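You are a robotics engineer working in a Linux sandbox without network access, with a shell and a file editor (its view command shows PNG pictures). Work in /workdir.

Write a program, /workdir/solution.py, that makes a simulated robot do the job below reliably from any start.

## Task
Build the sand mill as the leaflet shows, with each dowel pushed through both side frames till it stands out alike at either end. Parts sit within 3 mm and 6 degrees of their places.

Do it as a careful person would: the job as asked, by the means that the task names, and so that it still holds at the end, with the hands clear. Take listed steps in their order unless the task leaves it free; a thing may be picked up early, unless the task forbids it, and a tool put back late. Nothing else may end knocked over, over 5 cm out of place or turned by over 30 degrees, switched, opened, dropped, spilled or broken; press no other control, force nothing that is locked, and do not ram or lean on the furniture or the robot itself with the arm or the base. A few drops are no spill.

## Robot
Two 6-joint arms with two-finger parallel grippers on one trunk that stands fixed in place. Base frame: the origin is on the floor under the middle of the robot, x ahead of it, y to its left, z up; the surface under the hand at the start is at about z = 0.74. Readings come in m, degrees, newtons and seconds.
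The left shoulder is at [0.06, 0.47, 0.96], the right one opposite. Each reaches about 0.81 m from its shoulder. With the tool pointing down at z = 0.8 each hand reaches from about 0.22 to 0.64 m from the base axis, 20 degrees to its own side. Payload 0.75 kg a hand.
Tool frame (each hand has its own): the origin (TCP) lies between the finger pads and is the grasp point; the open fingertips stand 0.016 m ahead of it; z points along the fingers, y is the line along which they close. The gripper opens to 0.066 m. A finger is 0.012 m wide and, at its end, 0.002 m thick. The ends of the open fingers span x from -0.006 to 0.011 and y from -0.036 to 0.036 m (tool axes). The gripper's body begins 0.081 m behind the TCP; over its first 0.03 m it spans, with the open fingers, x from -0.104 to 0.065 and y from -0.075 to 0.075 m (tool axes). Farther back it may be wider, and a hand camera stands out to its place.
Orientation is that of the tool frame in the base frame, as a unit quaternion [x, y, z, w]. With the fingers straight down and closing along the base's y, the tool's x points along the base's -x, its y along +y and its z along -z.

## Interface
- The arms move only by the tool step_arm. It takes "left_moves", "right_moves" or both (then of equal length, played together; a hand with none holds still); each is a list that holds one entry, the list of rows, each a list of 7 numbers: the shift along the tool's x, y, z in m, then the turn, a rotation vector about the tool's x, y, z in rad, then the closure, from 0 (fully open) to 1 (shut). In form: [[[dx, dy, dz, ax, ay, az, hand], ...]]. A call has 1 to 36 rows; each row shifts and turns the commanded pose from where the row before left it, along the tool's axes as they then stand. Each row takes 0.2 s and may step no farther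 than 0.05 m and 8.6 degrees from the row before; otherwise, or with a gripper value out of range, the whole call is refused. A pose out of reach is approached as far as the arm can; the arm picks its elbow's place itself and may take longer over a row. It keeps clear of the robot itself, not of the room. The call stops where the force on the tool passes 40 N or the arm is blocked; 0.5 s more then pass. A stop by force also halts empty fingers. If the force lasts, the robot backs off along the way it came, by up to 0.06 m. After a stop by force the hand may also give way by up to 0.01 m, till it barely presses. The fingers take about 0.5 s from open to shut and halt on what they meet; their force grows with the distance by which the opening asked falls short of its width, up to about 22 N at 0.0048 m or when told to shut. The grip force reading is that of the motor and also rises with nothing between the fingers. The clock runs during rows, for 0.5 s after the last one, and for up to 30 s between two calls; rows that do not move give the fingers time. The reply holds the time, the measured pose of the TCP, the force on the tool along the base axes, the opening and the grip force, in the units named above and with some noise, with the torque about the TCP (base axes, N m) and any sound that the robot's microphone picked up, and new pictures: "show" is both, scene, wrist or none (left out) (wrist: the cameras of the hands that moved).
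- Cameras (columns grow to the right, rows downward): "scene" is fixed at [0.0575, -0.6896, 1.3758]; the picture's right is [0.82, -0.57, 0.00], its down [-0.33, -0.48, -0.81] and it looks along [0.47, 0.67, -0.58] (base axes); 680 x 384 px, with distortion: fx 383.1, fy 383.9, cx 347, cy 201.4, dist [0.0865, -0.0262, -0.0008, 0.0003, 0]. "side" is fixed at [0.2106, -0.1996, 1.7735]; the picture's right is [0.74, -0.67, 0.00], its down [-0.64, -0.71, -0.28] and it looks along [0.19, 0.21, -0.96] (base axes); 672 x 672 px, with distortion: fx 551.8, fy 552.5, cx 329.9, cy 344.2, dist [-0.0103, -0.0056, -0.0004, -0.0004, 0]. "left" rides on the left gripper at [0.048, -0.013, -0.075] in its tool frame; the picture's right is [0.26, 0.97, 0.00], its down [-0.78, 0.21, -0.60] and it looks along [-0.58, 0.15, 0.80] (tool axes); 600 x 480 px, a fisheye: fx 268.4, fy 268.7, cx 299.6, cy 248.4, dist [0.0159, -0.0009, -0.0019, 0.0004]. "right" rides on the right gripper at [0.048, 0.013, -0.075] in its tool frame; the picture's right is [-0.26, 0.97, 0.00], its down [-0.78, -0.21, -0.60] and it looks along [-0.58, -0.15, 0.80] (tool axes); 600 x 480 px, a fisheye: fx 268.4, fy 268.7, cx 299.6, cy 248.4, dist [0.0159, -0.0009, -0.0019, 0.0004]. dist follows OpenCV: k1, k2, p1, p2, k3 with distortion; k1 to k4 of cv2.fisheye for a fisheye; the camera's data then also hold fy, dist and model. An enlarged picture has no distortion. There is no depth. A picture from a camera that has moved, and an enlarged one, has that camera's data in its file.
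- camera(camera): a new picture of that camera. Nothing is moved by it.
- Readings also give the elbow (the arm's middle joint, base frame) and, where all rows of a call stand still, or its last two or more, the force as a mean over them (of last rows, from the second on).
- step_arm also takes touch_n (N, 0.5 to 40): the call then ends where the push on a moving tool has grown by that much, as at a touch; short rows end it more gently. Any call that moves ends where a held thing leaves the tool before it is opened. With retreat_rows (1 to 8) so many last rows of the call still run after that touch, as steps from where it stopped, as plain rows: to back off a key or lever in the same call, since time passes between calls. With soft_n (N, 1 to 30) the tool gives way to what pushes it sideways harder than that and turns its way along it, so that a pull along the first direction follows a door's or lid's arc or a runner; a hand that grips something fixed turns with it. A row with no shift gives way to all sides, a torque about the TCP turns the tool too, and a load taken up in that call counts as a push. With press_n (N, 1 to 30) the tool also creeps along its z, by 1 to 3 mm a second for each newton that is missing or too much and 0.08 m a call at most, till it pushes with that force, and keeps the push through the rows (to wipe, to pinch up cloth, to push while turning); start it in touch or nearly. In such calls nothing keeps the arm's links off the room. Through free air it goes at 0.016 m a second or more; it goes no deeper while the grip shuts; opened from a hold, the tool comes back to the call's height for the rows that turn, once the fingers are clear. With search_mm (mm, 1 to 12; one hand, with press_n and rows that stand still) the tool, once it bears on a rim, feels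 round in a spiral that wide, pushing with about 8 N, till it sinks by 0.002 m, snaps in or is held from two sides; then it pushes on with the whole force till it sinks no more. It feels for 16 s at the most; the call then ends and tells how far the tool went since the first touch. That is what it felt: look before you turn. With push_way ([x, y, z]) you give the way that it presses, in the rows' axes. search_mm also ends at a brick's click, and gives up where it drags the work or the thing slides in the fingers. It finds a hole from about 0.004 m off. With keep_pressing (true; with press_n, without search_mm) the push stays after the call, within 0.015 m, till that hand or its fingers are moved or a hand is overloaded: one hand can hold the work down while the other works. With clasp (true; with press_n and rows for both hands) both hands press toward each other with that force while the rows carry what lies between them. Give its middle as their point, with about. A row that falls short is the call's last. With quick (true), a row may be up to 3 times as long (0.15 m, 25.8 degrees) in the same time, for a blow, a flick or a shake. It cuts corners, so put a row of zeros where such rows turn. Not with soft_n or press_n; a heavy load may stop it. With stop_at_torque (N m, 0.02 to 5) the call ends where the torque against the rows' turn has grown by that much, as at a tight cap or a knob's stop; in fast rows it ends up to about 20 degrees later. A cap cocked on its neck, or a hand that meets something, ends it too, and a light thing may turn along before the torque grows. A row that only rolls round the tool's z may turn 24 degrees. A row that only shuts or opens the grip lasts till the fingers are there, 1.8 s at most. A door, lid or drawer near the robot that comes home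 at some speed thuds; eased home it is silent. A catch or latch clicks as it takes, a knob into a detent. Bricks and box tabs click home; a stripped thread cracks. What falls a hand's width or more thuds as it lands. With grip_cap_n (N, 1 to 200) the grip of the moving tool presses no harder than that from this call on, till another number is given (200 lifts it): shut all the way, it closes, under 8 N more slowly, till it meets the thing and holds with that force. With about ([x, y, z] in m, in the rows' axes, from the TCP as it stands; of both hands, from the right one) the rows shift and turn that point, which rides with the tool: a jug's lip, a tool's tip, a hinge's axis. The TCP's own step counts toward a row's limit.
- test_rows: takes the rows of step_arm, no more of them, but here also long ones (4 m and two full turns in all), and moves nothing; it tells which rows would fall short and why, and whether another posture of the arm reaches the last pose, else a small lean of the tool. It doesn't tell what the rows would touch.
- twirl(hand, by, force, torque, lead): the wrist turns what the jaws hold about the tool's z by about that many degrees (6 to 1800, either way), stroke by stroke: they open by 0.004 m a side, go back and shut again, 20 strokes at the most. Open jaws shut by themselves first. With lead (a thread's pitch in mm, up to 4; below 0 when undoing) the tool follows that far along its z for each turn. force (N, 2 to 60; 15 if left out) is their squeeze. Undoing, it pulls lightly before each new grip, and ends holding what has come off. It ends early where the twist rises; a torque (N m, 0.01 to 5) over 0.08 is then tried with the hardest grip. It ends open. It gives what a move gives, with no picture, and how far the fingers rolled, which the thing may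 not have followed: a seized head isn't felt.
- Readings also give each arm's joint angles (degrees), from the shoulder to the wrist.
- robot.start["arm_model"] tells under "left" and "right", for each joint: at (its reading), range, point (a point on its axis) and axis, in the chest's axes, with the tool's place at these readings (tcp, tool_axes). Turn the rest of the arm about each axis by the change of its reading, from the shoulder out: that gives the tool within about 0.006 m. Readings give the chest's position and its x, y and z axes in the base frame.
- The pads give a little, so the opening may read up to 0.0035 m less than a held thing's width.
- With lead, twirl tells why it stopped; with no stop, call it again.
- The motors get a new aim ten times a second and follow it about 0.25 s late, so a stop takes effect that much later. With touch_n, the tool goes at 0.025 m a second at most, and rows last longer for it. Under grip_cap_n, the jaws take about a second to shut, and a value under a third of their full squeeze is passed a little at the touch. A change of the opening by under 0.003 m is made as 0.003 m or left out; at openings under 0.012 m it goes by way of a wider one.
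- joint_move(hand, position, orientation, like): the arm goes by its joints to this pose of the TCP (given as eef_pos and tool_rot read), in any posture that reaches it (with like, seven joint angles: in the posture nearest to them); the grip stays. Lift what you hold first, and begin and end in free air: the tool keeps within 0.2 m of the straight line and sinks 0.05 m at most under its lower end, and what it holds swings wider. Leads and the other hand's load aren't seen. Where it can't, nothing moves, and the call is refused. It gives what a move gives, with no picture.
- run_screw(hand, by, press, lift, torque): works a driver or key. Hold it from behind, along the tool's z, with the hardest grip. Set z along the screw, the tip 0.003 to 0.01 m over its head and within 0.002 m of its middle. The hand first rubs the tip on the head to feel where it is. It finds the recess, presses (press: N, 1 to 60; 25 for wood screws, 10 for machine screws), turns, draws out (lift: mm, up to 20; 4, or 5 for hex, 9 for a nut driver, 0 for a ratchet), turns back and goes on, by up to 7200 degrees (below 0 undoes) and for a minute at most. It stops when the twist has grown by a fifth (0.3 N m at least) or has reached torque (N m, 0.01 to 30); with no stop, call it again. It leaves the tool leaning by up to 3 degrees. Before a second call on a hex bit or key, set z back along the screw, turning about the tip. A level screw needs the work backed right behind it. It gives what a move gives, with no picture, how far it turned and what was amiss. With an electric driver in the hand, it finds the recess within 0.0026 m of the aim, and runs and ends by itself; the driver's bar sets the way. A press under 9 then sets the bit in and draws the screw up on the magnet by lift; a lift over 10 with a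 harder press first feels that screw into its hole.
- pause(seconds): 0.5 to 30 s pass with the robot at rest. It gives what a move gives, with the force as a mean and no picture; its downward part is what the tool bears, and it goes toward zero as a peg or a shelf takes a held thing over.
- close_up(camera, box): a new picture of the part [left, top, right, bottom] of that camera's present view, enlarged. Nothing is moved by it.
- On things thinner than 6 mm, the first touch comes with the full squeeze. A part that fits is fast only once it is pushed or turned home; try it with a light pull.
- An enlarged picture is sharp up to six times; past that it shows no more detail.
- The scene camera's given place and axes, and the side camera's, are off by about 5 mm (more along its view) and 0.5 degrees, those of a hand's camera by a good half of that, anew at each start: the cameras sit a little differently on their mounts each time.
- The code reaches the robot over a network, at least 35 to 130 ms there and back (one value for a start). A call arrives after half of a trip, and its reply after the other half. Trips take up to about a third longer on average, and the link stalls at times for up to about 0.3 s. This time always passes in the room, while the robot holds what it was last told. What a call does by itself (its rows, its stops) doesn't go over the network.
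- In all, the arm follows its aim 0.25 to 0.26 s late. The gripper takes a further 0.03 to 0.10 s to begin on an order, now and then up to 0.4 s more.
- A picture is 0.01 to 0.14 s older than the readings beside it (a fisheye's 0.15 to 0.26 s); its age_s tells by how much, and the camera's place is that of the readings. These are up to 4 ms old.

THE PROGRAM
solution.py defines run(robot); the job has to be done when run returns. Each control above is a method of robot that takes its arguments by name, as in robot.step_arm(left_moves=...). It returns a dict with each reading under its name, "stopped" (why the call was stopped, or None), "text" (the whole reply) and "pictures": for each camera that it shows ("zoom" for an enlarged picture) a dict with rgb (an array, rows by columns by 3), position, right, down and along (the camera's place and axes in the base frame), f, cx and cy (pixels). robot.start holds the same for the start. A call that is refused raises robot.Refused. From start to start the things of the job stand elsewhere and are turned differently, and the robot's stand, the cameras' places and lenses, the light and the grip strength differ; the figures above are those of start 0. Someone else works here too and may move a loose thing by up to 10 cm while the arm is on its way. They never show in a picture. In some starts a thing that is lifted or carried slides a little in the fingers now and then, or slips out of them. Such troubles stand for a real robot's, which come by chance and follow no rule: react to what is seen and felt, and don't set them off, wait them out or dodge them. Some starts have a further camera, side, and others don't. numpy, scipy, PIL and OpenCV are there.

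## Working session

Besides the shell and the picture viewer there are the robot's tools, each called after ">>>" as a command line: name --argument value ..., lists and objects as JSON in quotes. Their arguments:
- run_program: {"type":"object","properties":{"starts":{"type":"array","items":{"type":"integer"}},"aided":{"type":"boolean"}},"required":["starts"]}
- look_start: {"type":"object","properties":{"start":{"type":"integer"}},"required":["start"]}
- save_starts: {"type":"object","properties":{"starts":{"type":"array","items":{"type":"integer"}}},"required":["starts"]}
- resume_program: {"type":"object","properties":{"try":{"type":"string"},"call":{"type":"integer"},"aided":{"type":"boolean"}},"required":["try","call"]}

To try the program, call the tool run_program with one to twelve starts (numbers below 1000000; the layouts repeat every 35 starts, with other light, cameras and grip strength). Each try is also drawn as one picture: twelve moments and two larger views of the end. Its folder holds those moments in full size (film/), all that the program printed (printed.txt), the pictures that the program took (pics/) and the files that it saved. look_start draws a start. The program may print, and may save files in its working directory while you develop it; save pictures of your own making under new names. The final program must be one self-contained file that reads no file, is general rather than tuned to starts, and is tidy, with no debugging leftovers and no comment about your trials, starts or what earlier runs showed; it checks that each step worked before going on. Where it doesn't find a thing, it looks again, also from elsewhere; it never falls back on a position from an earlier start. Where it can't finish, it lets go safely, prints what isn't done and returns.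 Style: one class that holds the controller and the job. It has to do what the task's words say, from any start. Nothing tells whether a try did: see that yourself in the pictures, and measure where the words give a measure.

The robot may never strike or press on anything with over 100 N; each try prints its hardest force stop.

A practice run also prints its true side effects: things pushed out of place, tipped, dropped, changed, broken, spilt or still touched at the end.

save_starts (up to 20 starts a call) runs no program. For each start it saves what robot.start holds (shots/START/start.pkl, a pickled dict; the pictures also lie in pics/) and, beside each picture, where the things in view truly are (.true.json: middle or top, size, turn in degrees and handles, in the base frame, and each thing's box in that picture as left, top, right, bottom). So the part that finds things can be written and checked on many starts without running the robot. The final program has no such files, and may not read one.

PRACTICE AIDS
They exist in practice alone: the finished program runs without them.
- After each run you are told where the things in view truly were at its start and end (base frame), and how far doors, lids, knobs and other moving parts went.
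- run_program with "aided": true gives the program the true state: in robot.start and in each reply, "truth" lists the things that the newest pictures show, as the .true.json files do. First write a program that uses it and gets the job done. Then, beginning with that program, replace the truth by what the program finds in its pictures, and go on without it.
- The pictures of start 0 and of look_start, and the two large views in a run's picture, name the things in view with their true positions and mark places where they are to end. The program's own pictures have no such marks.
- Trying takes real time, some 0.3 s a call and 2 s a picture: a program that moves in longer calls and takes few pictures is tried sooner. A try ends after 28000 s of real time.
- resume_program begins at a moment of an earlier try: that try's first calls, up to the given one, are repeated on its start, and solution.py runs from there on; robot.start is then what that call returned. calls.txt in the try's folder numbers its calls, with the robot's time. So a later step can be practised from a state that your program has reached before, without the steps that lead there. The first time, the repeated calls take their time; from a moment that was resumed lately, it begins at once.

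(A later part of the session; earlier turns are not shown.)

```bash
cd /workdir && cat src/d_holds.py src/g_plan.py
```

```text
# ---------------------------------------------------------------- ways to hold the parts

SLACK = 14


def pinches(points, closing, way, width, bite, tilts, cost=0.0, rolls=(0, 180)):
    """Holds that close along an axis on one of these points. The fingers come along the given way, or
    tilted about that axis, and their tips reach past the point by the bite."""
    axes = pose(turn=np.column_stack([np.cross(closing, way), closing, way]))
    pad = np.array([3.5, 0, 16 - bite])
    return [(shift(*point) @ axes @ about(1, tilt) @ about(2, roll) @ shift(*-pad), width, pad * MM, cost)
            for point in points for tilt in tilts for roll in rolls]


def hold_set(kind, holds, axis=None, flip=None):
    """Keeps the holds in which the hand is clear of the part. A round part has an axis; flip is an axis
    about which half a turn leaves the part as it was."""
    own = boxes_of([(SHAPES[kind], np.eye(4))])
    kept = []
    for hold in holds:
        balls = hand_balls("left", min(hold[1] + SLACK, FULL_OPENING))
        if (box_gaps(apply(hold[0], balls[:, :3]), own) - balls[:, 3]).min() > 1.5 * MM:
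            kept.append(hold)
    return dict(zip(("tool", "width", "pad", "cost"), map(np.array, zip(*kept))), axis=axis, flip=flip)


def symmetries(kind, step=10):
    holds = HOLDS[kind]
    turns = np.eye(4)[None] if holds["axis"] is None else about(holds["axis"], np.arange(0, 360, step))
    return turns if holds["flip"] is None else np.concatenate([turns, turns @ about(holds["flip"], 180)])


def wheel_holds(kind):
    return hold_set(kind, pinches([(0, 0, 22)], Y, -Z, 38, 6, [0], rolls=[0])
                    + pinches([(0, -16, 0)], X, Y, 56, 8, (0, 20, 40), 1), axis=1, flip=2)


def cup_holds(kind, height, bite):
    return hold_set(kind, pinches([(0, 0, height)], X, -Z, 54, bite, range(0, 181, 15)), axis=2)


# The dowel's first hold is the one that it is pushed in with: at its very end, the camera facing its tip.
HOLDS = {
    "base": hold_set("base", pinches([(0, 37.8, -5)], Y, -Z, 36.4, 4, range(-45, 46, 15))
                     + pinches([(-25, 37.8, -5), (25, 37.8, -5)], Y, -Z, 36.4, 4, range(-45, 46, 15), 1.5)
                     + pinches([(78.3, 0, -5)], X, -Z, 47.4, 4, range(-45, 46, 15), 1.5), flip=2),
    "tray": hold_set("tray", pinches([(0, 0, 21.5)], Y, -Z, 38, 4.5, range(-60, 61, 15))
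                     + pinches([(-32, 0, 21), (32, 0, 21)], Y, -Z, 38, 5, range(-60, 61, 30), 1)
                     + pinches([(52.7, 0, 23)], X, -Z, 2.6, 5, range(-45, 46, 15), 2)
                     + pinches([(-32, 0, 8), (32, 0, 8)], Y, Z, 38, 5, (-30, 0, 30), 1)
                     + pinches([(-32, 16, 13.5), (32, 16, 13.5)], Z, -Y, 27, 5, (-30, 0, 30), 1), flip=2),
    "frame": hold_set("frame", pinches([(-10, 0, 90)], Y, -Z, 6, 8, range(-30, 46, 15))
                      + pinches([(-42, 0, 92), (10, 0, 52)], Y, -Z, 6, 8, range(-30, 46, 15), 1)
                      + pinches([(-74, 0, 120), (74, 0, 120), (-74, 0, 60), (74, 0, 60)], Y, -Z, 6, 8, range(-90, 91, 45), 2)
                      + [hold for way in (Y, -Y) for hold in pinches([(5, 0, 51.5)], Z, way, 31, 1.5, (-20, 0, 20), 5)
                         + pinches([(74, 0, 90)], X, way, 32, 1.5, (-20, 0, 20), 6)]),
    "deck": hold_set("deck", pinches([(0, 0, 3)], Y, -Z, 54, 6, range(-45, 46, 15))
                     + pinches([(-25, 0, 3), (25, 0, 3)], Y, -Z, 54, 6, range(-45, 46, 15), 1)
                     + pinches([(-14, 22, 3), (-14, -22, 3)], Y, -Z, 10.5, 4, range(-45, 46, 15), 2)
                     + [hold for way in (Z, -Z) for hold in
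                        pinches([(-28, 0, 3), (0, 0, 3), (28, 0, 3)], Y, way, 54, 1.5, (0,), 4)]),
    "dowel": hold_set("dowel", pinches([(0, -40.5, 0)], X, -Z, 10, 6.5, [57], rolls=[0])
                      + pinches([(0, 12, 0)], X, -Z, 10, 5, range(-30, 31, 15), 0.3)
                      + pinches([(0, 40, 0)], X, -Z, 10, 5, range(-30, 31, 15), 0.6)
                      + pinches([(0, 25, 0)], X, -Z, 10, 3, range(-30, 31, 15), 1), axis=1, flip=2),
    "yellow": wheel_holds("yellow"), "red": wheel_holds("red"),
    "hopper": cup_holds("hopper", 36, 6), "sieve": cup_holds("sieve", 14, 4)}
# The poses of the tool whose shut fingertips touch the middle of a dowel's end.
FINGERTIPS = shift(y=-48) @ pose(turn=HOLDS["dowel"]["tool"][0, :3, :3]) @ about(1, [0, -20, -10, 10]) @ shift(-8, 0, -16)
# Above the deck, there is room to grip a dowel till it is so many millimetres short of its place.
SHORT = 5
PUSHING = shift(y=-SHORT) @ HOLDS["dowel"]["tool"][0]
# A dowel is twisted to and fro by so many degrees as it is pushed; by less where there is no room.
SWINGS = (12, 9, 6)
# Through a wheel a dowel is led downhill by so many degrees, on its way in and on its way out.
SLOPE_IN, SLOPE_OUT = 0.7, -1.2
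# A wheel waits for its dowel so many millimetres off the middle, its hub close behind the nearer frame.
HUB_REACH = 1.5
# How a frame moves as it leans by one degree in its slots.
LEANING = adjoint(shift(z=-6)) @ np.r_[0, 0, 0, X * DEG]


def straddles(xs, middle, height, opening):
    """Braces from above with open fingers: the tool's pose on the base, for a push along its y; the opening; a cost."""
    return [(shift(x, middle, height) @ about(1, tilt) @ about(0, 180) @ about(2, roll) @ shift(-3.5, 0, -16), opening, 0)
            for x in xs for tilt in range(-30, 31, 15) for roll in (0, 180)]


def props():
    """Braces with shut fingertips against the posts of the far frame."""
    tools = pointing(*np.array(np.meshgrid((-130, -110, -90, -70, -50), (60, 80), (0, 90, 180, 270))).reshape(3, -1))
    foremost = apply(tools, block(-5.5, 5.5, -2, 2, 0, 0))[..., 1].min(1)
    return [(shift(x, 28 - y, 116) @ tool @ shift(-3.5, 0, -16), 0, 2) for x in (-74, 74) for tool, y in zip(tools, foremost)]


# Bare frames are held by two tabs, each with one finger; once the deck joins them, one touch holds both.
BRACES = {decked: [np.array(column) for column in zip(*braces)] for decked, braces in (
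    (False, straddles((-74, 74), 6, 157, 45.6)), (True, straddles((-35, 0, 35), -5.3, 139, FULL_OPENING) + props()))}

    # ------------------------------------------------------------ finding room

    def things(self, but=()):
        """The shapes of all that stands on the table."""
        return [(SHAPES[kind], self.place(name)) for name, kind in self.kind.items()
                if name not in but and self.parent[name] not in HANDS]

    def other_arm(self, hand, but=()):
        """The shapes of the other arm and its load."""
        load = self.held(OTHER[hand])
        return self.arm_shapes(OTHER[hand]) + ([] if load in (None, *but) else [(SHAPES[self.kind[load]], self.place(load))])

    def surroundings(self, hand=None, but=()):
        """The shapes of the furniture and the things, and, for a hand, of the other arm and its load.
        While something is still to be found, the table is taken to be filled up to its height."""
        shapes = [(FURNITURE, np.eye(4)), *self.things(but)]
        height = 190 if self.missing("frame") or not self.surveyed else 60 * bool(self.missing(*HOLDS))
        return shapes + ([(UNKNOWN, shift(z=height)), *self.other_arm(hand, but)] if hand else [])

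    def obstacles(self, hand=None, but=(), more=()):
        return boxes_of([*self.surroundings(hand, but), *more])

    def gaps(self, hand, q, boxes, opening=None):
        """For each posture, how near the arm comes to the boxes: as it is now, or empty and opened so far."""
        balls, load = hand_balls(hand, self.opening[hand] if opening is None else opening), self.held(hand)
        if load and opening is None:
            points = apply(self.local[load], SHAPES[self.kind[load]]["points"])
            balls = np.vstack([balls, np.c_[points, np.zeros(len(points))]])
        _, elbow, wrist, T = chain(q + self.offsets[hand])
        forearm = elbow[..., None, :] + np.linspace(0, 0.85, 6)[:, None] * (wrist - elbow)[..., None, :]
        points = apply(self.place(hand + " stand"), np.concatenate([apply(T, balls[:, :3]), forearm], -2))
        return (box_gaps(points, boxes) - np.r_[balls[:, 3], [0.04] * 6]).min(-1)

    def leeway(self, hand, q, opening):
        """For each posture, how much nearer to its body the robot would let the hand come. It goes by its own readings."""
        balls = hand_balls(hand, opening)
        points = apply(forward(q), balls[:, :3]) + self.shoulder[hand]
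        return (box_gaps(points, boxes_of([(BODY, np.eye(4))])) - balls[:, 3]).min(-1) - 9 * MM

    def load_risk(self, hand, q):
        """What it would cost if a load slipped in these postures: from high up, by the table's edge, or onto the mill."""
        name = self.held(hand)
        if name is None:
            return np.zeros(q.shape[:-1])
        points = apply(self.tool(hand, q) @ self.local[name], SHAPES[self.kind[name]]["points"].mean(0))
        edge = (points[..., :2] @ self.table[:, :2].T + self.table[:, 2]).max(-1)
        risk = 4 * np.clip(1 + edge / 0.1, 0, 2) ** 2 + np.maximum(points[..., 2] - TABLE_TOP, 0) * (20 if name in WHEELS else 8)
        if self.fitted:
            beside = (np.abs(apply(inv(self.place("base")), points)[..., :2]) - [0.1, 0.055]).max(-1)
            risk += 3 * np.clip(1 - beside / 0.05, 0, 1)
        return risk

    def waypoints(self, hand, ends, count):
        """Postures that a way between two might lead by: near either one, or somewhere between them."""
        tools = self.tool(hand, ends)
        up, back = np.array([(25, 0), (50, 0), (90, 0), (150, 0), (0, 50), (50, 70)]).T[..., None]
        near = (shift(z=up) @ tools @ shift(z=-back)).reshape(-1, 4, 4)
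        share = np.clip(self.dice.uniform(-0.4, 1.4, (2, count, 1)), 0, 1)
        mixed = ends[0] + share[0] * (ends[1] - ends[0])
        mixed += self.dice.normal(0, 1, (count, 6)) * self.dice.uniform(0, 1, (count, 1)) * [20, 10, 15, 15, 15, 30] * DEG
        places = tools[0, :3, 3] + share[1] * (tools[1] - tools[0])[:3, 3] + self.dice.normal(0, 0.06, (count, 3)) * [1, 1, 0]
        places[:, 2] += self.dice.uniform(0, 0.25, count)
        turned = pose(places, self.tool(hand, mixed)[:, :3, :3])
        mixed[:, 1] -= self.dice.uniform(5, 50, count) * DEG
        nodes = np.vstack([self.joints(hand, np.concatenate([near, turned])), mixed[:count // 2], PARKED[hand]])
        return nodes[np.isfinite(strain(nodes))]

    def route(self, hand, goal, rounds=3):
        """Postures to go by, so that the arm keeps its distance all the way; None if none are found.
        Close to either end it may be about as near to a thing as it is there."""
        ends, groups = np.array([self.q[hand], goal]), {}
        for shape in self.surroundings(hand):
            room = self.gaps(hand, ends, boxes_of([shape])).clip(max=CLEARANCE + 2 * MM)
            groups.setdefault(tuple(room // (4 * MM)), []).append(shape)
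        tools, groups = self.tool(hand, ends), [(boxes, self.gaps(hand, ends, boxes)) for boxes in map(boxes_of, groups.values())]

        def clear(q):
            apart = norm((self.tool(hand, q)[:, None] - tools)[..., :3, :] @ [0.05, 0.05, 0.05, 1])
            return np.all([*(self.gaps(hand, q, boxes) > (room - give + slope * apart).min(1).clip(max=clearance)
                             for boxes, room in groups),
                           self.load_risk(hand, q) < self.load_risk(hand, ends).max() + daring,
                           wrist_reach(q) > min(wrist_reach(ends).min(), 0.07) - 0.01], 0)

        for count, give, slope, clearance, daring in ROUTE_ROUNDS[:rounds]:
            nodes = self.waypoints(hand, ends, count)
            nodes = np.vstack([ends, nodes[clear(nodes)]])
            lengths, middles = (np.abs(nodes - nodes[:, None]) * [3, 3, 2, 1, 1, 1]).max(-1) + 0.5, (nodes + nodes[:, None]) / 2
            risk, centres = self.load_risk(hand, middles), forward(middles)[..., :3, 3]
            costs = lengths * (1 + risk + (risk.diagonal() + risk.diagonal()[:, None]) / 2)
            places = centres.diagonal().T
            samples, checked = np.float32([centres, (centres + places) / 2, (centres + places[:, None]) / 2]), set()
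            for _ in range(count):
                distances, before = dijkstra(costs, indices=1, return_predecessors=True)
                if np.isinf(distances[0]):
                    break
                stops = [0]
                while stops[-1] != 1:
                    stops.append(before[stops[-1]])
                legs = {*zip(stops, stops[1:])}
                for a, b in legs - checked:
                    path = between(nodes[a], nodes[b], int(lengths[a, b] * 12))
                    blocked = path[~clear(path)]
                    if len(blocked):
                        # Other legs that lead past the same place are likely to be blocked too.
                        near = norm(samples - np.float32(forward(blocked[len(blocked) // 2])[:3, 3])).min(0)
                        costs *= 1 + 0.5 * np.exp(-(near / 0.05) ** 2)
                        costs[a, b] = costs[b, a] = np.inf
                    else:
                        checked.add((a, b))
                if legs <= checked:
                    return nodes[stops[1:]]
        return None

    def efforts(self, hand, tools, widths, extra, boxes, away):
        """The cost of working at each tool pose: with open fingers from behind, and laden along `away`."""
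        backs = tools @ shift(z=-np.array([0, 20, 60]).reshape((3,) + (1,) * (tools.ndim - 2)))
        q = self.joints(hand, np.concatenate([backs, (pose(backing(tools, away)) @ tools)[None]]))
        cost = strain(q).mean(0) + extra + 0.6 * (1 + tools[..., 2, 2])
        cost[~(np.abs(q - q[0]).max((0, -1)) < 40 * DEG) | (backs[2, ..., 2, 3] < TABLE_TOP + 0.02)] = np.inf
        for posture in self.shunned[hand]:
            cost += 5 * np.exp(-np.nan_to_num(np.abs(q - posture)[..., :5].max(-1).min(0) / (15 * DEG)) ** 2)
        cost[cost > np.sort(cost, None)[:1500][-1]] = np.inf
        widths = np.broadcast_to(widths, cost.shape)
        for width in np.unique(widths[np.isfinite(cost)]):
            some = np.isfinite(cost) & (widths == width)
            opening = min(width + SLACK, FULL_OPENING)
            gap = np.minimum(self.gaps(hand, q[:, some], boxes, opening).min(0), self.leeway(hand, q[:2, some], opening).min(0))
            cost[some] += np.where(gap > -2 * MM, 2 * np.maximum(1 - gap / (6 * MM), 0) ** 2 + 8 * (gap < 0.5 * MM), np.inf)
        return cost

    def scatter(self, hand, tools):
        """A cost for the finest work: the straighter the elbow, the less exactly the arm comes to rest."""
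        return 6 * np.nan_to_num(np.maximum(75 * DEG - self.joints(hand, tools)[..., 2], 0) / (30 * DEG)) ** 2

    def worth(self, name, targets, away, hands=HANDS, extra=0):
        """For each hand and hold, the cost of putting the part at the best of these targets."""
        kind = self.kind[name]
        holds, boxes = HOLDS[kind], self.obstacles(but=[name])
        tools = targets[:, None, None] @ symmetries(kind)[:, None] @ holds["tool"]
        extra = np.reshape(extra, (-1, 1, 1)) + holds["cost"]
        return {hand: self.efforts(hand, tools, holds["width"], extra + (0 if hand in hands else np.inf), boxes, away)
                .min((0, 1)) for hand in HANDS}

    def passes(self, kind, giver, tool, width, value):
        """The cost of each hold (symmetry by hold) for the hand that takes over from one at that tool pose."""
        holds, boxes = HOLDS[kind], boxes_of(hand_shapes(giver, tool, width + SLACK))
        tools = symmetries(kind, 15)[:, None] @ holds["tool"]
        cost = np.zeros(tools.shape[:2]) + value + holds["cost"] / 2
        for j in np.flatnonzero(np.isfinite(value)):
            balls = hand_balls(OTHER[giver], min(holds["width"][j] + SLACK, FULL_OPENING))
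            gap = (box_gaps(apply(tools[:, j], balls[:, :3]), boxes) - balls[:, 3]).min(-1)
            cost[:, j] += np.where(gap > 12 * MM, 4 + 2 * np.maximum(1 - gap / 0.05, 0), np.inf)
        return cost

    def with_passes(self, kind, value, rounds):
        """The worth of each hold if the part may be passed from hand to hand first."""
        holds = HOLDS[kind]
        for _ in range(rounds):
            value = {hand: np.minimum(value[hand], holds["cost"] + [self.passes(kind, hand, tool, width, value[OTHER[hand]]).min()
                                                                    for tool, width in zip(holds["tool"], holds["width"])])
                     for hand in HANDS}
        return value

    def best_grasp(self, name, value, hands):
        """The cost, the hand, the hold and the tool's pose (in the part's axes), and how far that is askew."""
        kind = self.kind[name]
        holds, boxes = HOLDS[kind], self.obstacles()
        best = (np.inf, None, None, None, None)
        for skew in range(0, 37, 6):
            if best[0] < skew ** 2 / 12 + min((value[hand].min() for hand in hands), default=0):
                break
            reaches = holds["width"] / 2 * np.sin(skew * DEG) < 16.5 - holds["pad"][:, 2] / MM
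            penalty = np.where(reaches, skew ** 2 / 12, np.inf)
            askew = pose(holds["pad"]) @ about(0, sorted({skew, -skew}))[:, None] @ pose(-holds["pad"])
            grasps = (symmetries(kind)[:, None] @ holds["tool"])[:, None] @ askew
            for hand in hands:
                cost = self.efforts(hand, self.place(name) @ grasps, holds["width"], value[hand] + penalty, boxes, LIFT * Z)
                i, k, j = np.unravel_index(cost.argmin(), cost.shape)
                if cost[i, k, j] < best[0]:
                    best = (cost[i, k, j], hand, j, grasps[i, k, j], askew[k, j])
        return best
```

```bash
cd /workdir && cat src/h_handle.py src/h_site.py
```

```text
    # ------------------------------------------------------------ handling parts

    def travel(self, hand, stops):
        for stop in stops:
            path = between(self.q[hand], stop, 16)
            narrow = self.gaps(hand, path, self.obstacles(hand)).min() < 0.7 * CLEARANCE
            self.follow(hand, path[1:], 0.5 if narrow or self.held(hand) in WHEELS else 1)

    def go(self, hand, goal, make_way=True):
        """Moves an arm through free air to a posture. The other arm steps aside if it has to."""
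        if np.allclose(goal, self.q[hand], atol=0.7 * DEG):
            return
        if not np.isfinite(goal).all():
            raise Setback(f"the {hand} arm is too short")
        taken = make_way and self.gaps(hand, goal, boxes_of(self.other_arm(hand))) < 15 * MM
        stops = None if taken else self.route(hand, goal, 1 if make_way else 3)
        if stops is None and make_way:
            self.step_aside(OTHER[hand], hand_shapes(hand, self.tool(hand, goal), FULL_OPENING))
            stops = self.route(hand, goal)
        if stops is None:
            self.shunned[hand].append(goal)
            raise Setback(f"the {hand} arm finds no way")
        self.travel(hand, stops)

    def step_aside(self, hand, keep_clear=()):
        """Takes an arm out of the other's way. A load stays over the table, on the arm's own side."""
        if hand in self.firm or self.held(hand) in self.fitted:
            return
        if not self.held(hand):
            return self.go(hand, PARKED[hand], False)
        places = self.dice.uniform((0.25, 0.15, 0.82), (0.55, 0.55, 1.05), (600, 3)) * [1, SIDE[hand], 1]
        q = self.joints(hand, pose(places, spin(2, self.dice.normal(0, 0.6, 600)) @ self.place(hand)[:3, :3]))
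        q = q[np.isfinite(strain(q))]
        gap = self.gaps(hand, q, self.obstacles(hand, more=keep_clear))
        cost = strain(q) + self.load_risk(hand, q) + 0.5 * np.abs(q - self.q[hand]).max(1) - 50 * gap
        cost -= 8 * SIDE[hand] * self.tool(hand, q)[:, 1, 3]
        self.go(hand, q[cost.argmin()], False)

    def clear_for(self, hand, tools, opening):
        """Has the other arm step aside if it is near these poses of the tool."""
        other = OTHER[hand]
        if self.gaps(hand, self.joints(hand, tools), boxes_of(self.arm_shapes(other)), opening).min() < 1.5 * CLEARANCE:
            self.step_aside(other, [shape for tool in tools for shape in hand_shapes(hand, tool, FULL_OPENING)])

    def watch(self, hand, focus, names, keep_clear=()):
        """Brings a hand to where it sees these parts well. False if it finds no such place."""
        if self.closure[hand] and not self.held(hand):
            self.set_opening(hand, FULL_OPENING)
        for k, q in enumerate(self.viewpoints(hand, focus, names, keep_clear)[:5]):
            stops = [] if np.allclose(q, self.q[hand], atol=0.7 * DEG) else self.route(hand, q, 1 + k // 2)
            if stops is not None:
                self.travel(hand, stops)
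                return True
        return False

    def grip(self, hand, name, hold, grasp, askew=np.eye(4)):
        """Goes to a part, looking at it on the way in, and shuts the fingers on it."""
        width = HOLDS[self.kind[name]]["width"][hold]
        opening = min(width + SLACK, FULL_OPENING)
        back = self.joints(hand, self.place(name) @ grasp @ shift(z=-60))
        wide = self.gaps(hand, back, self.obstacles(hand), FULL_OPENING) > 8 * MM
        self.set_opening(hand, FULL_OPENING if wide else opening)
        self.go(hand, back, self.parent[name] not in HANDS)
        if not self.look(hand, name, close=True)[0]:
            raise Setback(f"the {name} isn't where it was", name)
        self.set_opening(hand, opening)
        self.line(hand, self.place(name) @ grasp @ shift(z=-20), 0.5)
        if self.look(hand, name)[0] is False:
            raise Setback(f"the {name} isn't where it was", name)
        self.trim(hand, self.place(name) @ grasp, 1.5)
        self.set_opening(hand, 0, 4)
        if not width - 5 < self.opening[hand] < width + 7:
            raise Setback(f"the fingers missed the {name}", name)
        self.attach(name, hand)
        self.hold[hand], self.gripped[hand] = hold, self.opening[hand]
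        square = grasp @ inv(askew)
        self.local[name] = exp(log(self.local[name] @ square) * [1, 0, 1, 0, 1, 0]) @ inv(square)
        self.loosen(name, spread(1, 1.5))
        if name in self.dowels and grasp[1, 3] > 0:
            self.turn_round(name)

    def check_hold(self, hand, mm=1.0, degrees=1.5):
        """Measures anew how the part lies in the fingers."""
        name = self.held(hand)
        self.loosen(name, self.slip(name, mm, degrees))
        if self.look(hand, name)[0] is False:
            raise Setback(f"the {name} has slipped", name)

    def pick(self, hand, name, hold, grasp, askew):
        self.clear_for(hand, self.place(name) @ grasp @ shift(z=[0, -60]), FULL_OPENING)
        self.grip(hand, name, hold, grasp, askew)
        height = self.place(name)[2, 3] + LIFT
        for _ in range(2):
            if self.place(name)[2, 3] < height - 7 * MM:
                self.line(hand, pose((height - self.place(name)[2, 3]) * Z) @ self.place(hand), 0.2, False)
                self.check_hold(hand, 2, 3)

    def draw_back(self, hand, length):
        """Draws the tool straight back by so many millimetres, or as far as the arm can."""
        tools = self.place(hand) @ shift(z=-np.linspace(0, length, 12))
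        q = self.joints(hand, tools)
        reach = np.cumprod(np.abs(np.diff(q, axis=0)).max(1) < 15 * DEG).sum()
        self.line(hand, tools[reach], 0.4)

    def let_go(self, hand, parent, back=50, steady=None):
        """Opens the fingers and draws them back. Loose between them, a part is first steadied at that pose."""
        name, width = self.held(hand), self.opening[hand] + 1
        tool = None if steady is None else self.bring(hand, steady)
        self.attach(name, parent)
        if steady is not None:
            self.set_opening(hand, width + 3.5)
            self.trim(hand, pose(2 * MM * Z) @ tool, 1.0, 0.1)
            self.local[name] = inv(self.place(parent)) @ steady
        self.set_opening(hand, width + SLACK, 3)
        self.draw_back(hand, back)
        self.loosen(name, spread(0.7, 1))

    def hand_over(self, giver, value):
        """Passes a part to the other hand, in the air over the table."""
        name, taker = self.held(giver), OTHER[giver]
        kind, boxes = self.kind[name], self.obstacles(but=[name])
        cost = self.passes(kind, giver, inv(self.local[name]), self.opening[giver] + 1, value[taker])
        best = np.argsort(cost, None)[:min(24, np.isfinite(cost).sum())]
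        turns, takes = np.unravel_index(best, cost.shape)
        grasps = symmetries(kind, 15)[turns] @ HOLDS[kind]["tool"][takes]
        places = pose(self.dice.uniform((0.26, -0.25, 0.8), (0.55, 0.25, 1.1), (12000, 3)),
                      Rotation.random(12000, self.dice).as_matrix())
        giving = self.joints(giver, places @ inv(self.local[name]) @ shift(z=[[0], [-50]]))
        ease = strain(giving).mean(0) + 0.3 * np.nan_to_num(np.abs(giving[0] - self.q[giver]).max(1))
        some = np.argsort(ease)[:min(2000, np.isfinite(ease).sum())]
        places, giving = places[some], giving[:, some]
        taking = self.joints(taker, places[:, None] @ grasps @ shift(z=[[[0]], [[-60]]]))
        total = (ease[some] + 0.8 * self.load_risk(giver, giving[0]))[:, None] + strain(taking).mean(0) + cost.ravel()[best]
        total += 0.2 * np.nan_to_num(np.abs(taking[0] - PARKED[taker]).max(-1))
        total += np.where(np.abs(taking[0] - taking[1]).max(-1) < 30 * DEG, 0, np.inf)
        order = np.argsort(total, None)[:min(3000, np.isfinite(total).sum())]
        for first in range(0, len(order), 100):
            k, g = np.unravel_index(order[first:first + 100], total.shape)
            gap = np.minimum(self.gaps(giver, giving[:, k], boxes), self.gaps(taker, taking[:, k, g], boxes, FULL_OPENING))
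            clear = np.flatnonzero(gap.min(0) > 1.3 * CLEARANCE)
            if len(clear):
                k, g = k[clear[0]], g[clear[0]]
                break
        else:
            raise Setback(f"the {name} can't be passed on")
        self.clear_for(giver, self.tool(giver, giving[:, k]), None)
        self.go(giver, giving[0, k])
        self.check_hold(giver)
        self.grip(taker, name, takes[g], grasps[g])
        self.set_opening(giver, self.opening[giver] + SLACK + 1, 3)
        self.draw_back(giver, 50)
        self.check_hold(taker, 2, 4)

    def fetch(self, name, value, direct=False):
        """Gets a part into a hand in one of the holds that are worth most; unless it has to be direct, if need be
        by way of a handier place on the table. Gives the hand."""
        kind, free = self.kind[name], [hand for hand in HANDS if self.held(hand) in (None, name)]
        ahead = self.with_passes(kind, value, 2 * (len(free) - 1))
        if self.parent[name] not in HANDS:
            cost, hand, *grasp = self.best_grasp(name, ahead, free)
            if np.isinf(cost) and len(free) < 2:
                self.empty_hands()
                return self.fetch(name, value, direct)
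            if np.isinf(cost) and not direct and np.isfinite([*value.values()]).any():
                self.put_aside(name, min(HANDS, key=lambda h: value[h].min()))
                return self.fetch(name, value, True)
            if np.isinf(cost):
                raise Setback(f"the {name} is out of reach", name)
            self.pick(hand, name, *grasp)
        for rounds in (1, 0) if len(free) == 2 else ():
            hand = self.parent[name]
            if self.hold[hand] is None or value[hand][self.hold[hand]] > ahead[hand][self.hold[hand]]:
                ahead = self.with_passes(kind, value, rounds)
                self.hand_over(hand, ahead)
        return self.parent[name]

    def move(self, name, spots, costs=0):
        """Sets a part down on the table, at the handiest of these poses."""
        hand = self.fetch(name, self.worth(name, spots, LIFT * Z, extra=costs), True)
        goals = spots[:, None] @ symmetries(self.kind[name])
        cost = self.efforts(hand, self.bring(hand, goals), self.opening[hand] + 1, np.reshape(costs, (-1, 1)),
                            self.obstacles(but=[name]), LIFT * Z)
        if np.isinf(cost.min()):
            self.hold[hand] = None
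            raise Setback(f"there is no room to set the {name} down")
        goal = goals[np.unravel_index(cost.argmin(), cost.shape)]
        tools = self.bring(hand, shift(z=[0, 35]) @ goal)
        self.clear_for(hand, tools, None)
        self.go(hand, self.joints(hand, tools[1]))
        self.check_hold(hand)
        self.line(hand, self.bring(hand, shift(z=7) @ goal), 0.3)
        self.line(hand, self.bring(hand, shift(z=-1) @ goal), 0.1, False)
        self.let_go(hand, None)
        self.ground(name, 12)
        self.loosen(name, self.jolt(name) / 4)
        if self.look(hand, name, close=True)[0] is False:
            raise Setback(f"the {name} didn't stay where it was put", name)

    def put_aside(self, name, taker=None):
        """Sets a part down in a free place that the work doesn't need; for a taker, where that hand can pick it up."""
        kind = self.kind[name]
        rest, turn, _ = RESTING[kind][kind in ("frame", "deck", "dowel")]
        x, y, turns = np.meshgrid(np.arange(240, 640, 25), np.arange(-500, 501, 25), np.arange(0, 2 * turn + 1, 30)[:-1 if turn else 1])
        spots = shift(x.ravel(), y.ravel(), TABLE_TOP / MM) @ about(2, turns.ravel()) @ rest
        points = apply(spots, SHAPES[kind]["points"])
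        gap = box_gaps(points, boxes_of(self.things([name]) + self.reserved)).min(1)
        costs = 3 * np.maximum(1 - gap / 0.07, 0) ** 2 + 2 * norm(spots[:, :2, 3] - self.place(name)[:2, 3])
        costs[(gap < 0.02) | ~within(self.table, points, 0.04).all(1)] = np.inf
        tools = spots[:, None] @ symmetries(kind, 30) @ HOLDS[kind]["tool"][0]
        ease = {hand: (strain(self.joints(hand, tools)) + 2 * tools[..., 2, 2] + 2).min(1) for hand in HANDS}
        nearer = min(HANDS, key=lambda hand: norm(self.place(name)[:3, 3] - self.shoulder[hand]))
        costs += (ease[taker] if taker else np.minimum(*ease.values())) + 0.5 * ease[nearer].clip(max=4)
        some = np.argsort(costs)[:min(600, np.isfinite(costs).sum()):6]
        if taker:
            costs[some] += self.efforts(taker, tools[some], HOLDS[kind]["width"][0], 0, self.obstacles(but=[name]), LIFT * Z).min(1)
        self.move(name, spots[some], costs[some])

    def lay_down(self, hand):
        """Lets go of a load just above a free part of the table, whichever way it lies in the fingers."""
        name, count = self.held(hand), 3000
        tools = pointing(*self.dice.uniform((-180, 0, -180), (180, 90, 180), (count, 3)).T)
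        points = apply(tools @ self.local[name], SHAPES[self.kind[name]]["points"])
        places = np.c_[self.dice.uniform((0.25, -0.5), (0.6, 0.5), (count, 2)), TABLE_TOP + 6 * MM - points[..., 2].min(1)]
        tools = pose(places) @ tools
        q = self.joints(hand, shift(z=[[0], [40]]) @ tools)
        some = np.flatnonzero(np.isfinite(strain(q)).all(0))
        gap = box_gaps(points[some] + places[some, None], boxes_of(self.things([name]) + self.reserved)).min(1)
        cost = strain(q[0, some]) + self.load_risk(hand, q[0, some]) + 20 * places[some, 2] - 60 * gap
        cost[self.gaps(hand, q[0, some], self.obstacles(hand, [name]), self.opening[hand] + SLACK) < 8 * MM] += 100
        self.go(hand, q[1, some[cost.argmin()]])
        self.line(hand, tools[some[cost.argmin()]], 0.2, False)
        self.let_go(hand, None)

    # ------------------------------------------------------------ the building site

    def at_hand(self, wheel, hand):
        """Whether that hand can pick the wheel up by its discs, as it has to be held in the mill."""
        value = {hand: np.where(np.arange(len(HOLDS[wheel]["cost"])) == 0, 0, np.inf)}
        return self.best_grasp(wheel, value, [hand])[0] < 5

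    def push_plan(self, site, hole, hands, boxes):
        """The best way to push a dowel into that hole with the base at that pose, while the other hand braces:
        the cost, the pushing hand, the way that it pushes, and the room that both hands need."""
        braces, openings, extra = BRACES["pin" in hole]
        best = (np.inf, None, None, [])
        for hand, turn in product(hands, about(2, [0, 180])):
            way = (site @ turn)[:3, 1]
            tools = site @ shift(HOLES[hole][0], 0, HOLES[hole][1]) @ turn @ about(1, range(0, 360, 15)) @ PUSHING
            costs = self.efforts(hand, tools, 10, self.scatter(hand, tools) / 2, boxes, 0.1 * way)
            cost, tool = np.sort(costs)[:2].mean(), tools[costs.argmin()]
            if cost < best[0]:
                room = [shape for back in (0, 0.035, 0.07, 0.1) for shape in hand_shapes(hand, pose(-back * way) @ tool, 24)]
                tools = site @ turn @ shift(y=5) @ braces
                costs = self.efforts(OTHER[hand], tools, openings - SLACK, extra, joined(boxes, boxes_of(room)), 0 * Z)
                room += hand_shapes(OTHER[hand], tools[costs.argmin()], openings[costs.argmin()])
                best = min(best, (cost + np.sort(costs)[:2].mean() / 2, hand, way, room), key=lambda plan: plan[0])
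        return best

    def site_cost(self, site, holder, boxes, limit):
        """How hard the dowels are to put in with the base at that pose, and the room that the hands need for it."""
        total, room = 0, []
        for hole, (x, z) in HOLES.items():
            cost, _, _, shapes = self.push_plan(site, hole, [OTHER[holder]] if "axle" in hole else HANDS, boxes)
            if "axle" in hole:
                tools = site @ shift(x, 0, z) @ symmetries("red") @ HOLDS["red"]["tool"][0]
                cost += np.sort(self.efforts(holder, tools, 38, self.scatter(holder, tools), boxes, 0.1 * Z))[:2].mean()
            total, room = total + cost, room + shapes
            if total > limit:
                break
        return total, room

    def choose_site(self):
        """The pose for the base at which both hands can work well, with the least to be moved out of the way."""
        x, y, turn = np.meshgrid(np.arange(280, 481, 15), np.arange(-180, 181, 15), np.arange(0, 360, 15))
        sites = np.concatenate([self.place("base") @ about(2, [0, 180]),
                                shift(x.ravel(), y.ravel(), TABLE_TOP / MM + 18) @ about(2, turn.ravel())])
        fixed = self.things(["base", *self.standing()])
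        rim = apply(sites, np.array([(x, y, -12) for x in range(-100, 101, 25) for y in (-55, 0, 55)]) * MM)
        gap = box_gaps(rim, boxes_of(fixed)).min(1)
        extra = 3 + 3 * np.maximum(1 - gap / 0.06, 0) ** 2
        extra[:2] -= 3
        extra[2:][((gap < 0.015) | ~within(self.table, rim, 0.005).all(1))[2:]] = np.inf
        for name in self.standing():
            extra += 1.5 * (box_gaps(rim, boxes_of([(SHAPES[name], self.place(name))])).min(1) < 0.04)
        sites, extra = sites[np.isfinite(extra)], extra[np.isfinite(extra)]

        def ease(hand, hole, tools, care):
            tools = (sites @ shift(HOLES[hole][0], 0, HOLES[hole][1]))[:, None] @ tools
            return (strain(self.joints(hand, tools)) + 0.6 * (1 + tools[..., 2, 2]) + care * self.scatter(hand, tools)).min(1)

        ends = (about(2, [[0], [180]]) @ about(1, range(-45, 46, 15)) @ PUSHING).reshape(-1, 4, 4)
        tops = (about(2, [[0], [180]]) @ about(1, range(-30, 31, 15)) @ HOLDS["red"]["tool"][0]).reshape(-1, 4, 4)
        extra = np.array([extra + sum(2 * (not self.at_hand(wheel, holder)) for wheel in WHEELS) for holder in HANDS])
        bounds = extra + [sum(ease(holder, hole, tops, 1) + ease(OTHER[holder], hole, ends, 0.5)
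                              for hole in ("low axle", "high axle")) for holder in HANDS]
        best, tried = (np.inf, None, None, None), 0
        for h, k in zip(*np.unravel_index(np.argsort(bounds, None), bounds.shape)):
            if bounds[h, k] + 0.7 > best[0] or (tried > 300 and best[0] < bounds[h, k] + 8):
                break
            mill = [(SHAPES["base"], sites[k]), *((SHAPES["frame"], sites[k] @ shift(y=y)) for y in (-25, 25))]
            poses, sizes = boxes_of([(SHAPES[self.kind[name]], self.place(name)) for name in self.kind
                                     if name not in ("base", *self.standing(), *NAMES["frame"])] + [(FURNITURE, np.eye(4))])
            boxes = joined((poses, sizes + 8 * MM * (sizes > 0)), boxes_of(mill))
            cost, room = self.site_cost(sites[k], HANDS[h], boxes, best[0] - extra[h, k])
            tried += 1
            if cost + extra[h, k] < best[0]:
                best = (cost + extra[h, k], sites[k], HANDS[h], room)
        say('SITE',round(best[0],1),best[1] is not None and mmdeg(best[1])[[0,1,5]],best[2],'tried',tried,'of',np.isfinite(bounds).sum())
        if best[1] is None:
            raise Setback("there is no room to build the mill")
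        _, self.site, self.holder, room = best
        self.reserved = [*room, (SITE, self.site)]
        self.orient_base(self.site)

    def clear_site(self):
        """Moves the parts aside that stand where the mill or the hands will be."""
        for name in self.standing():
            if box_gaps(apply(self.place(name), SHAPES[name]["points"]), boxes_of(self.reserved)).min() < 0.01:
                self.put_aside(name, self.holder if name in WHEELS else None)

    def place_base(self):
        for _ in range(4):
            if self.parent["base"] is None:
                self.choose_site()
                self.clear_site()
                if np.allclose(self.site, self.place("base"), atol=0.01):
                    return
                self.review()
                self.clear_site()
            x, y, turn = np.array(np.meshgrid((0, -8, 8), (0, -8, 8), (0, -5, 5))).reshape(3, -1)
            self.move("base", self.site @ shift(x, y) @ about(2, turn), 0.3 * (np.abs(x) + np.abs(y) + np.abs(turn)))
        raise Setback("the base doesn't come to a good place")
```

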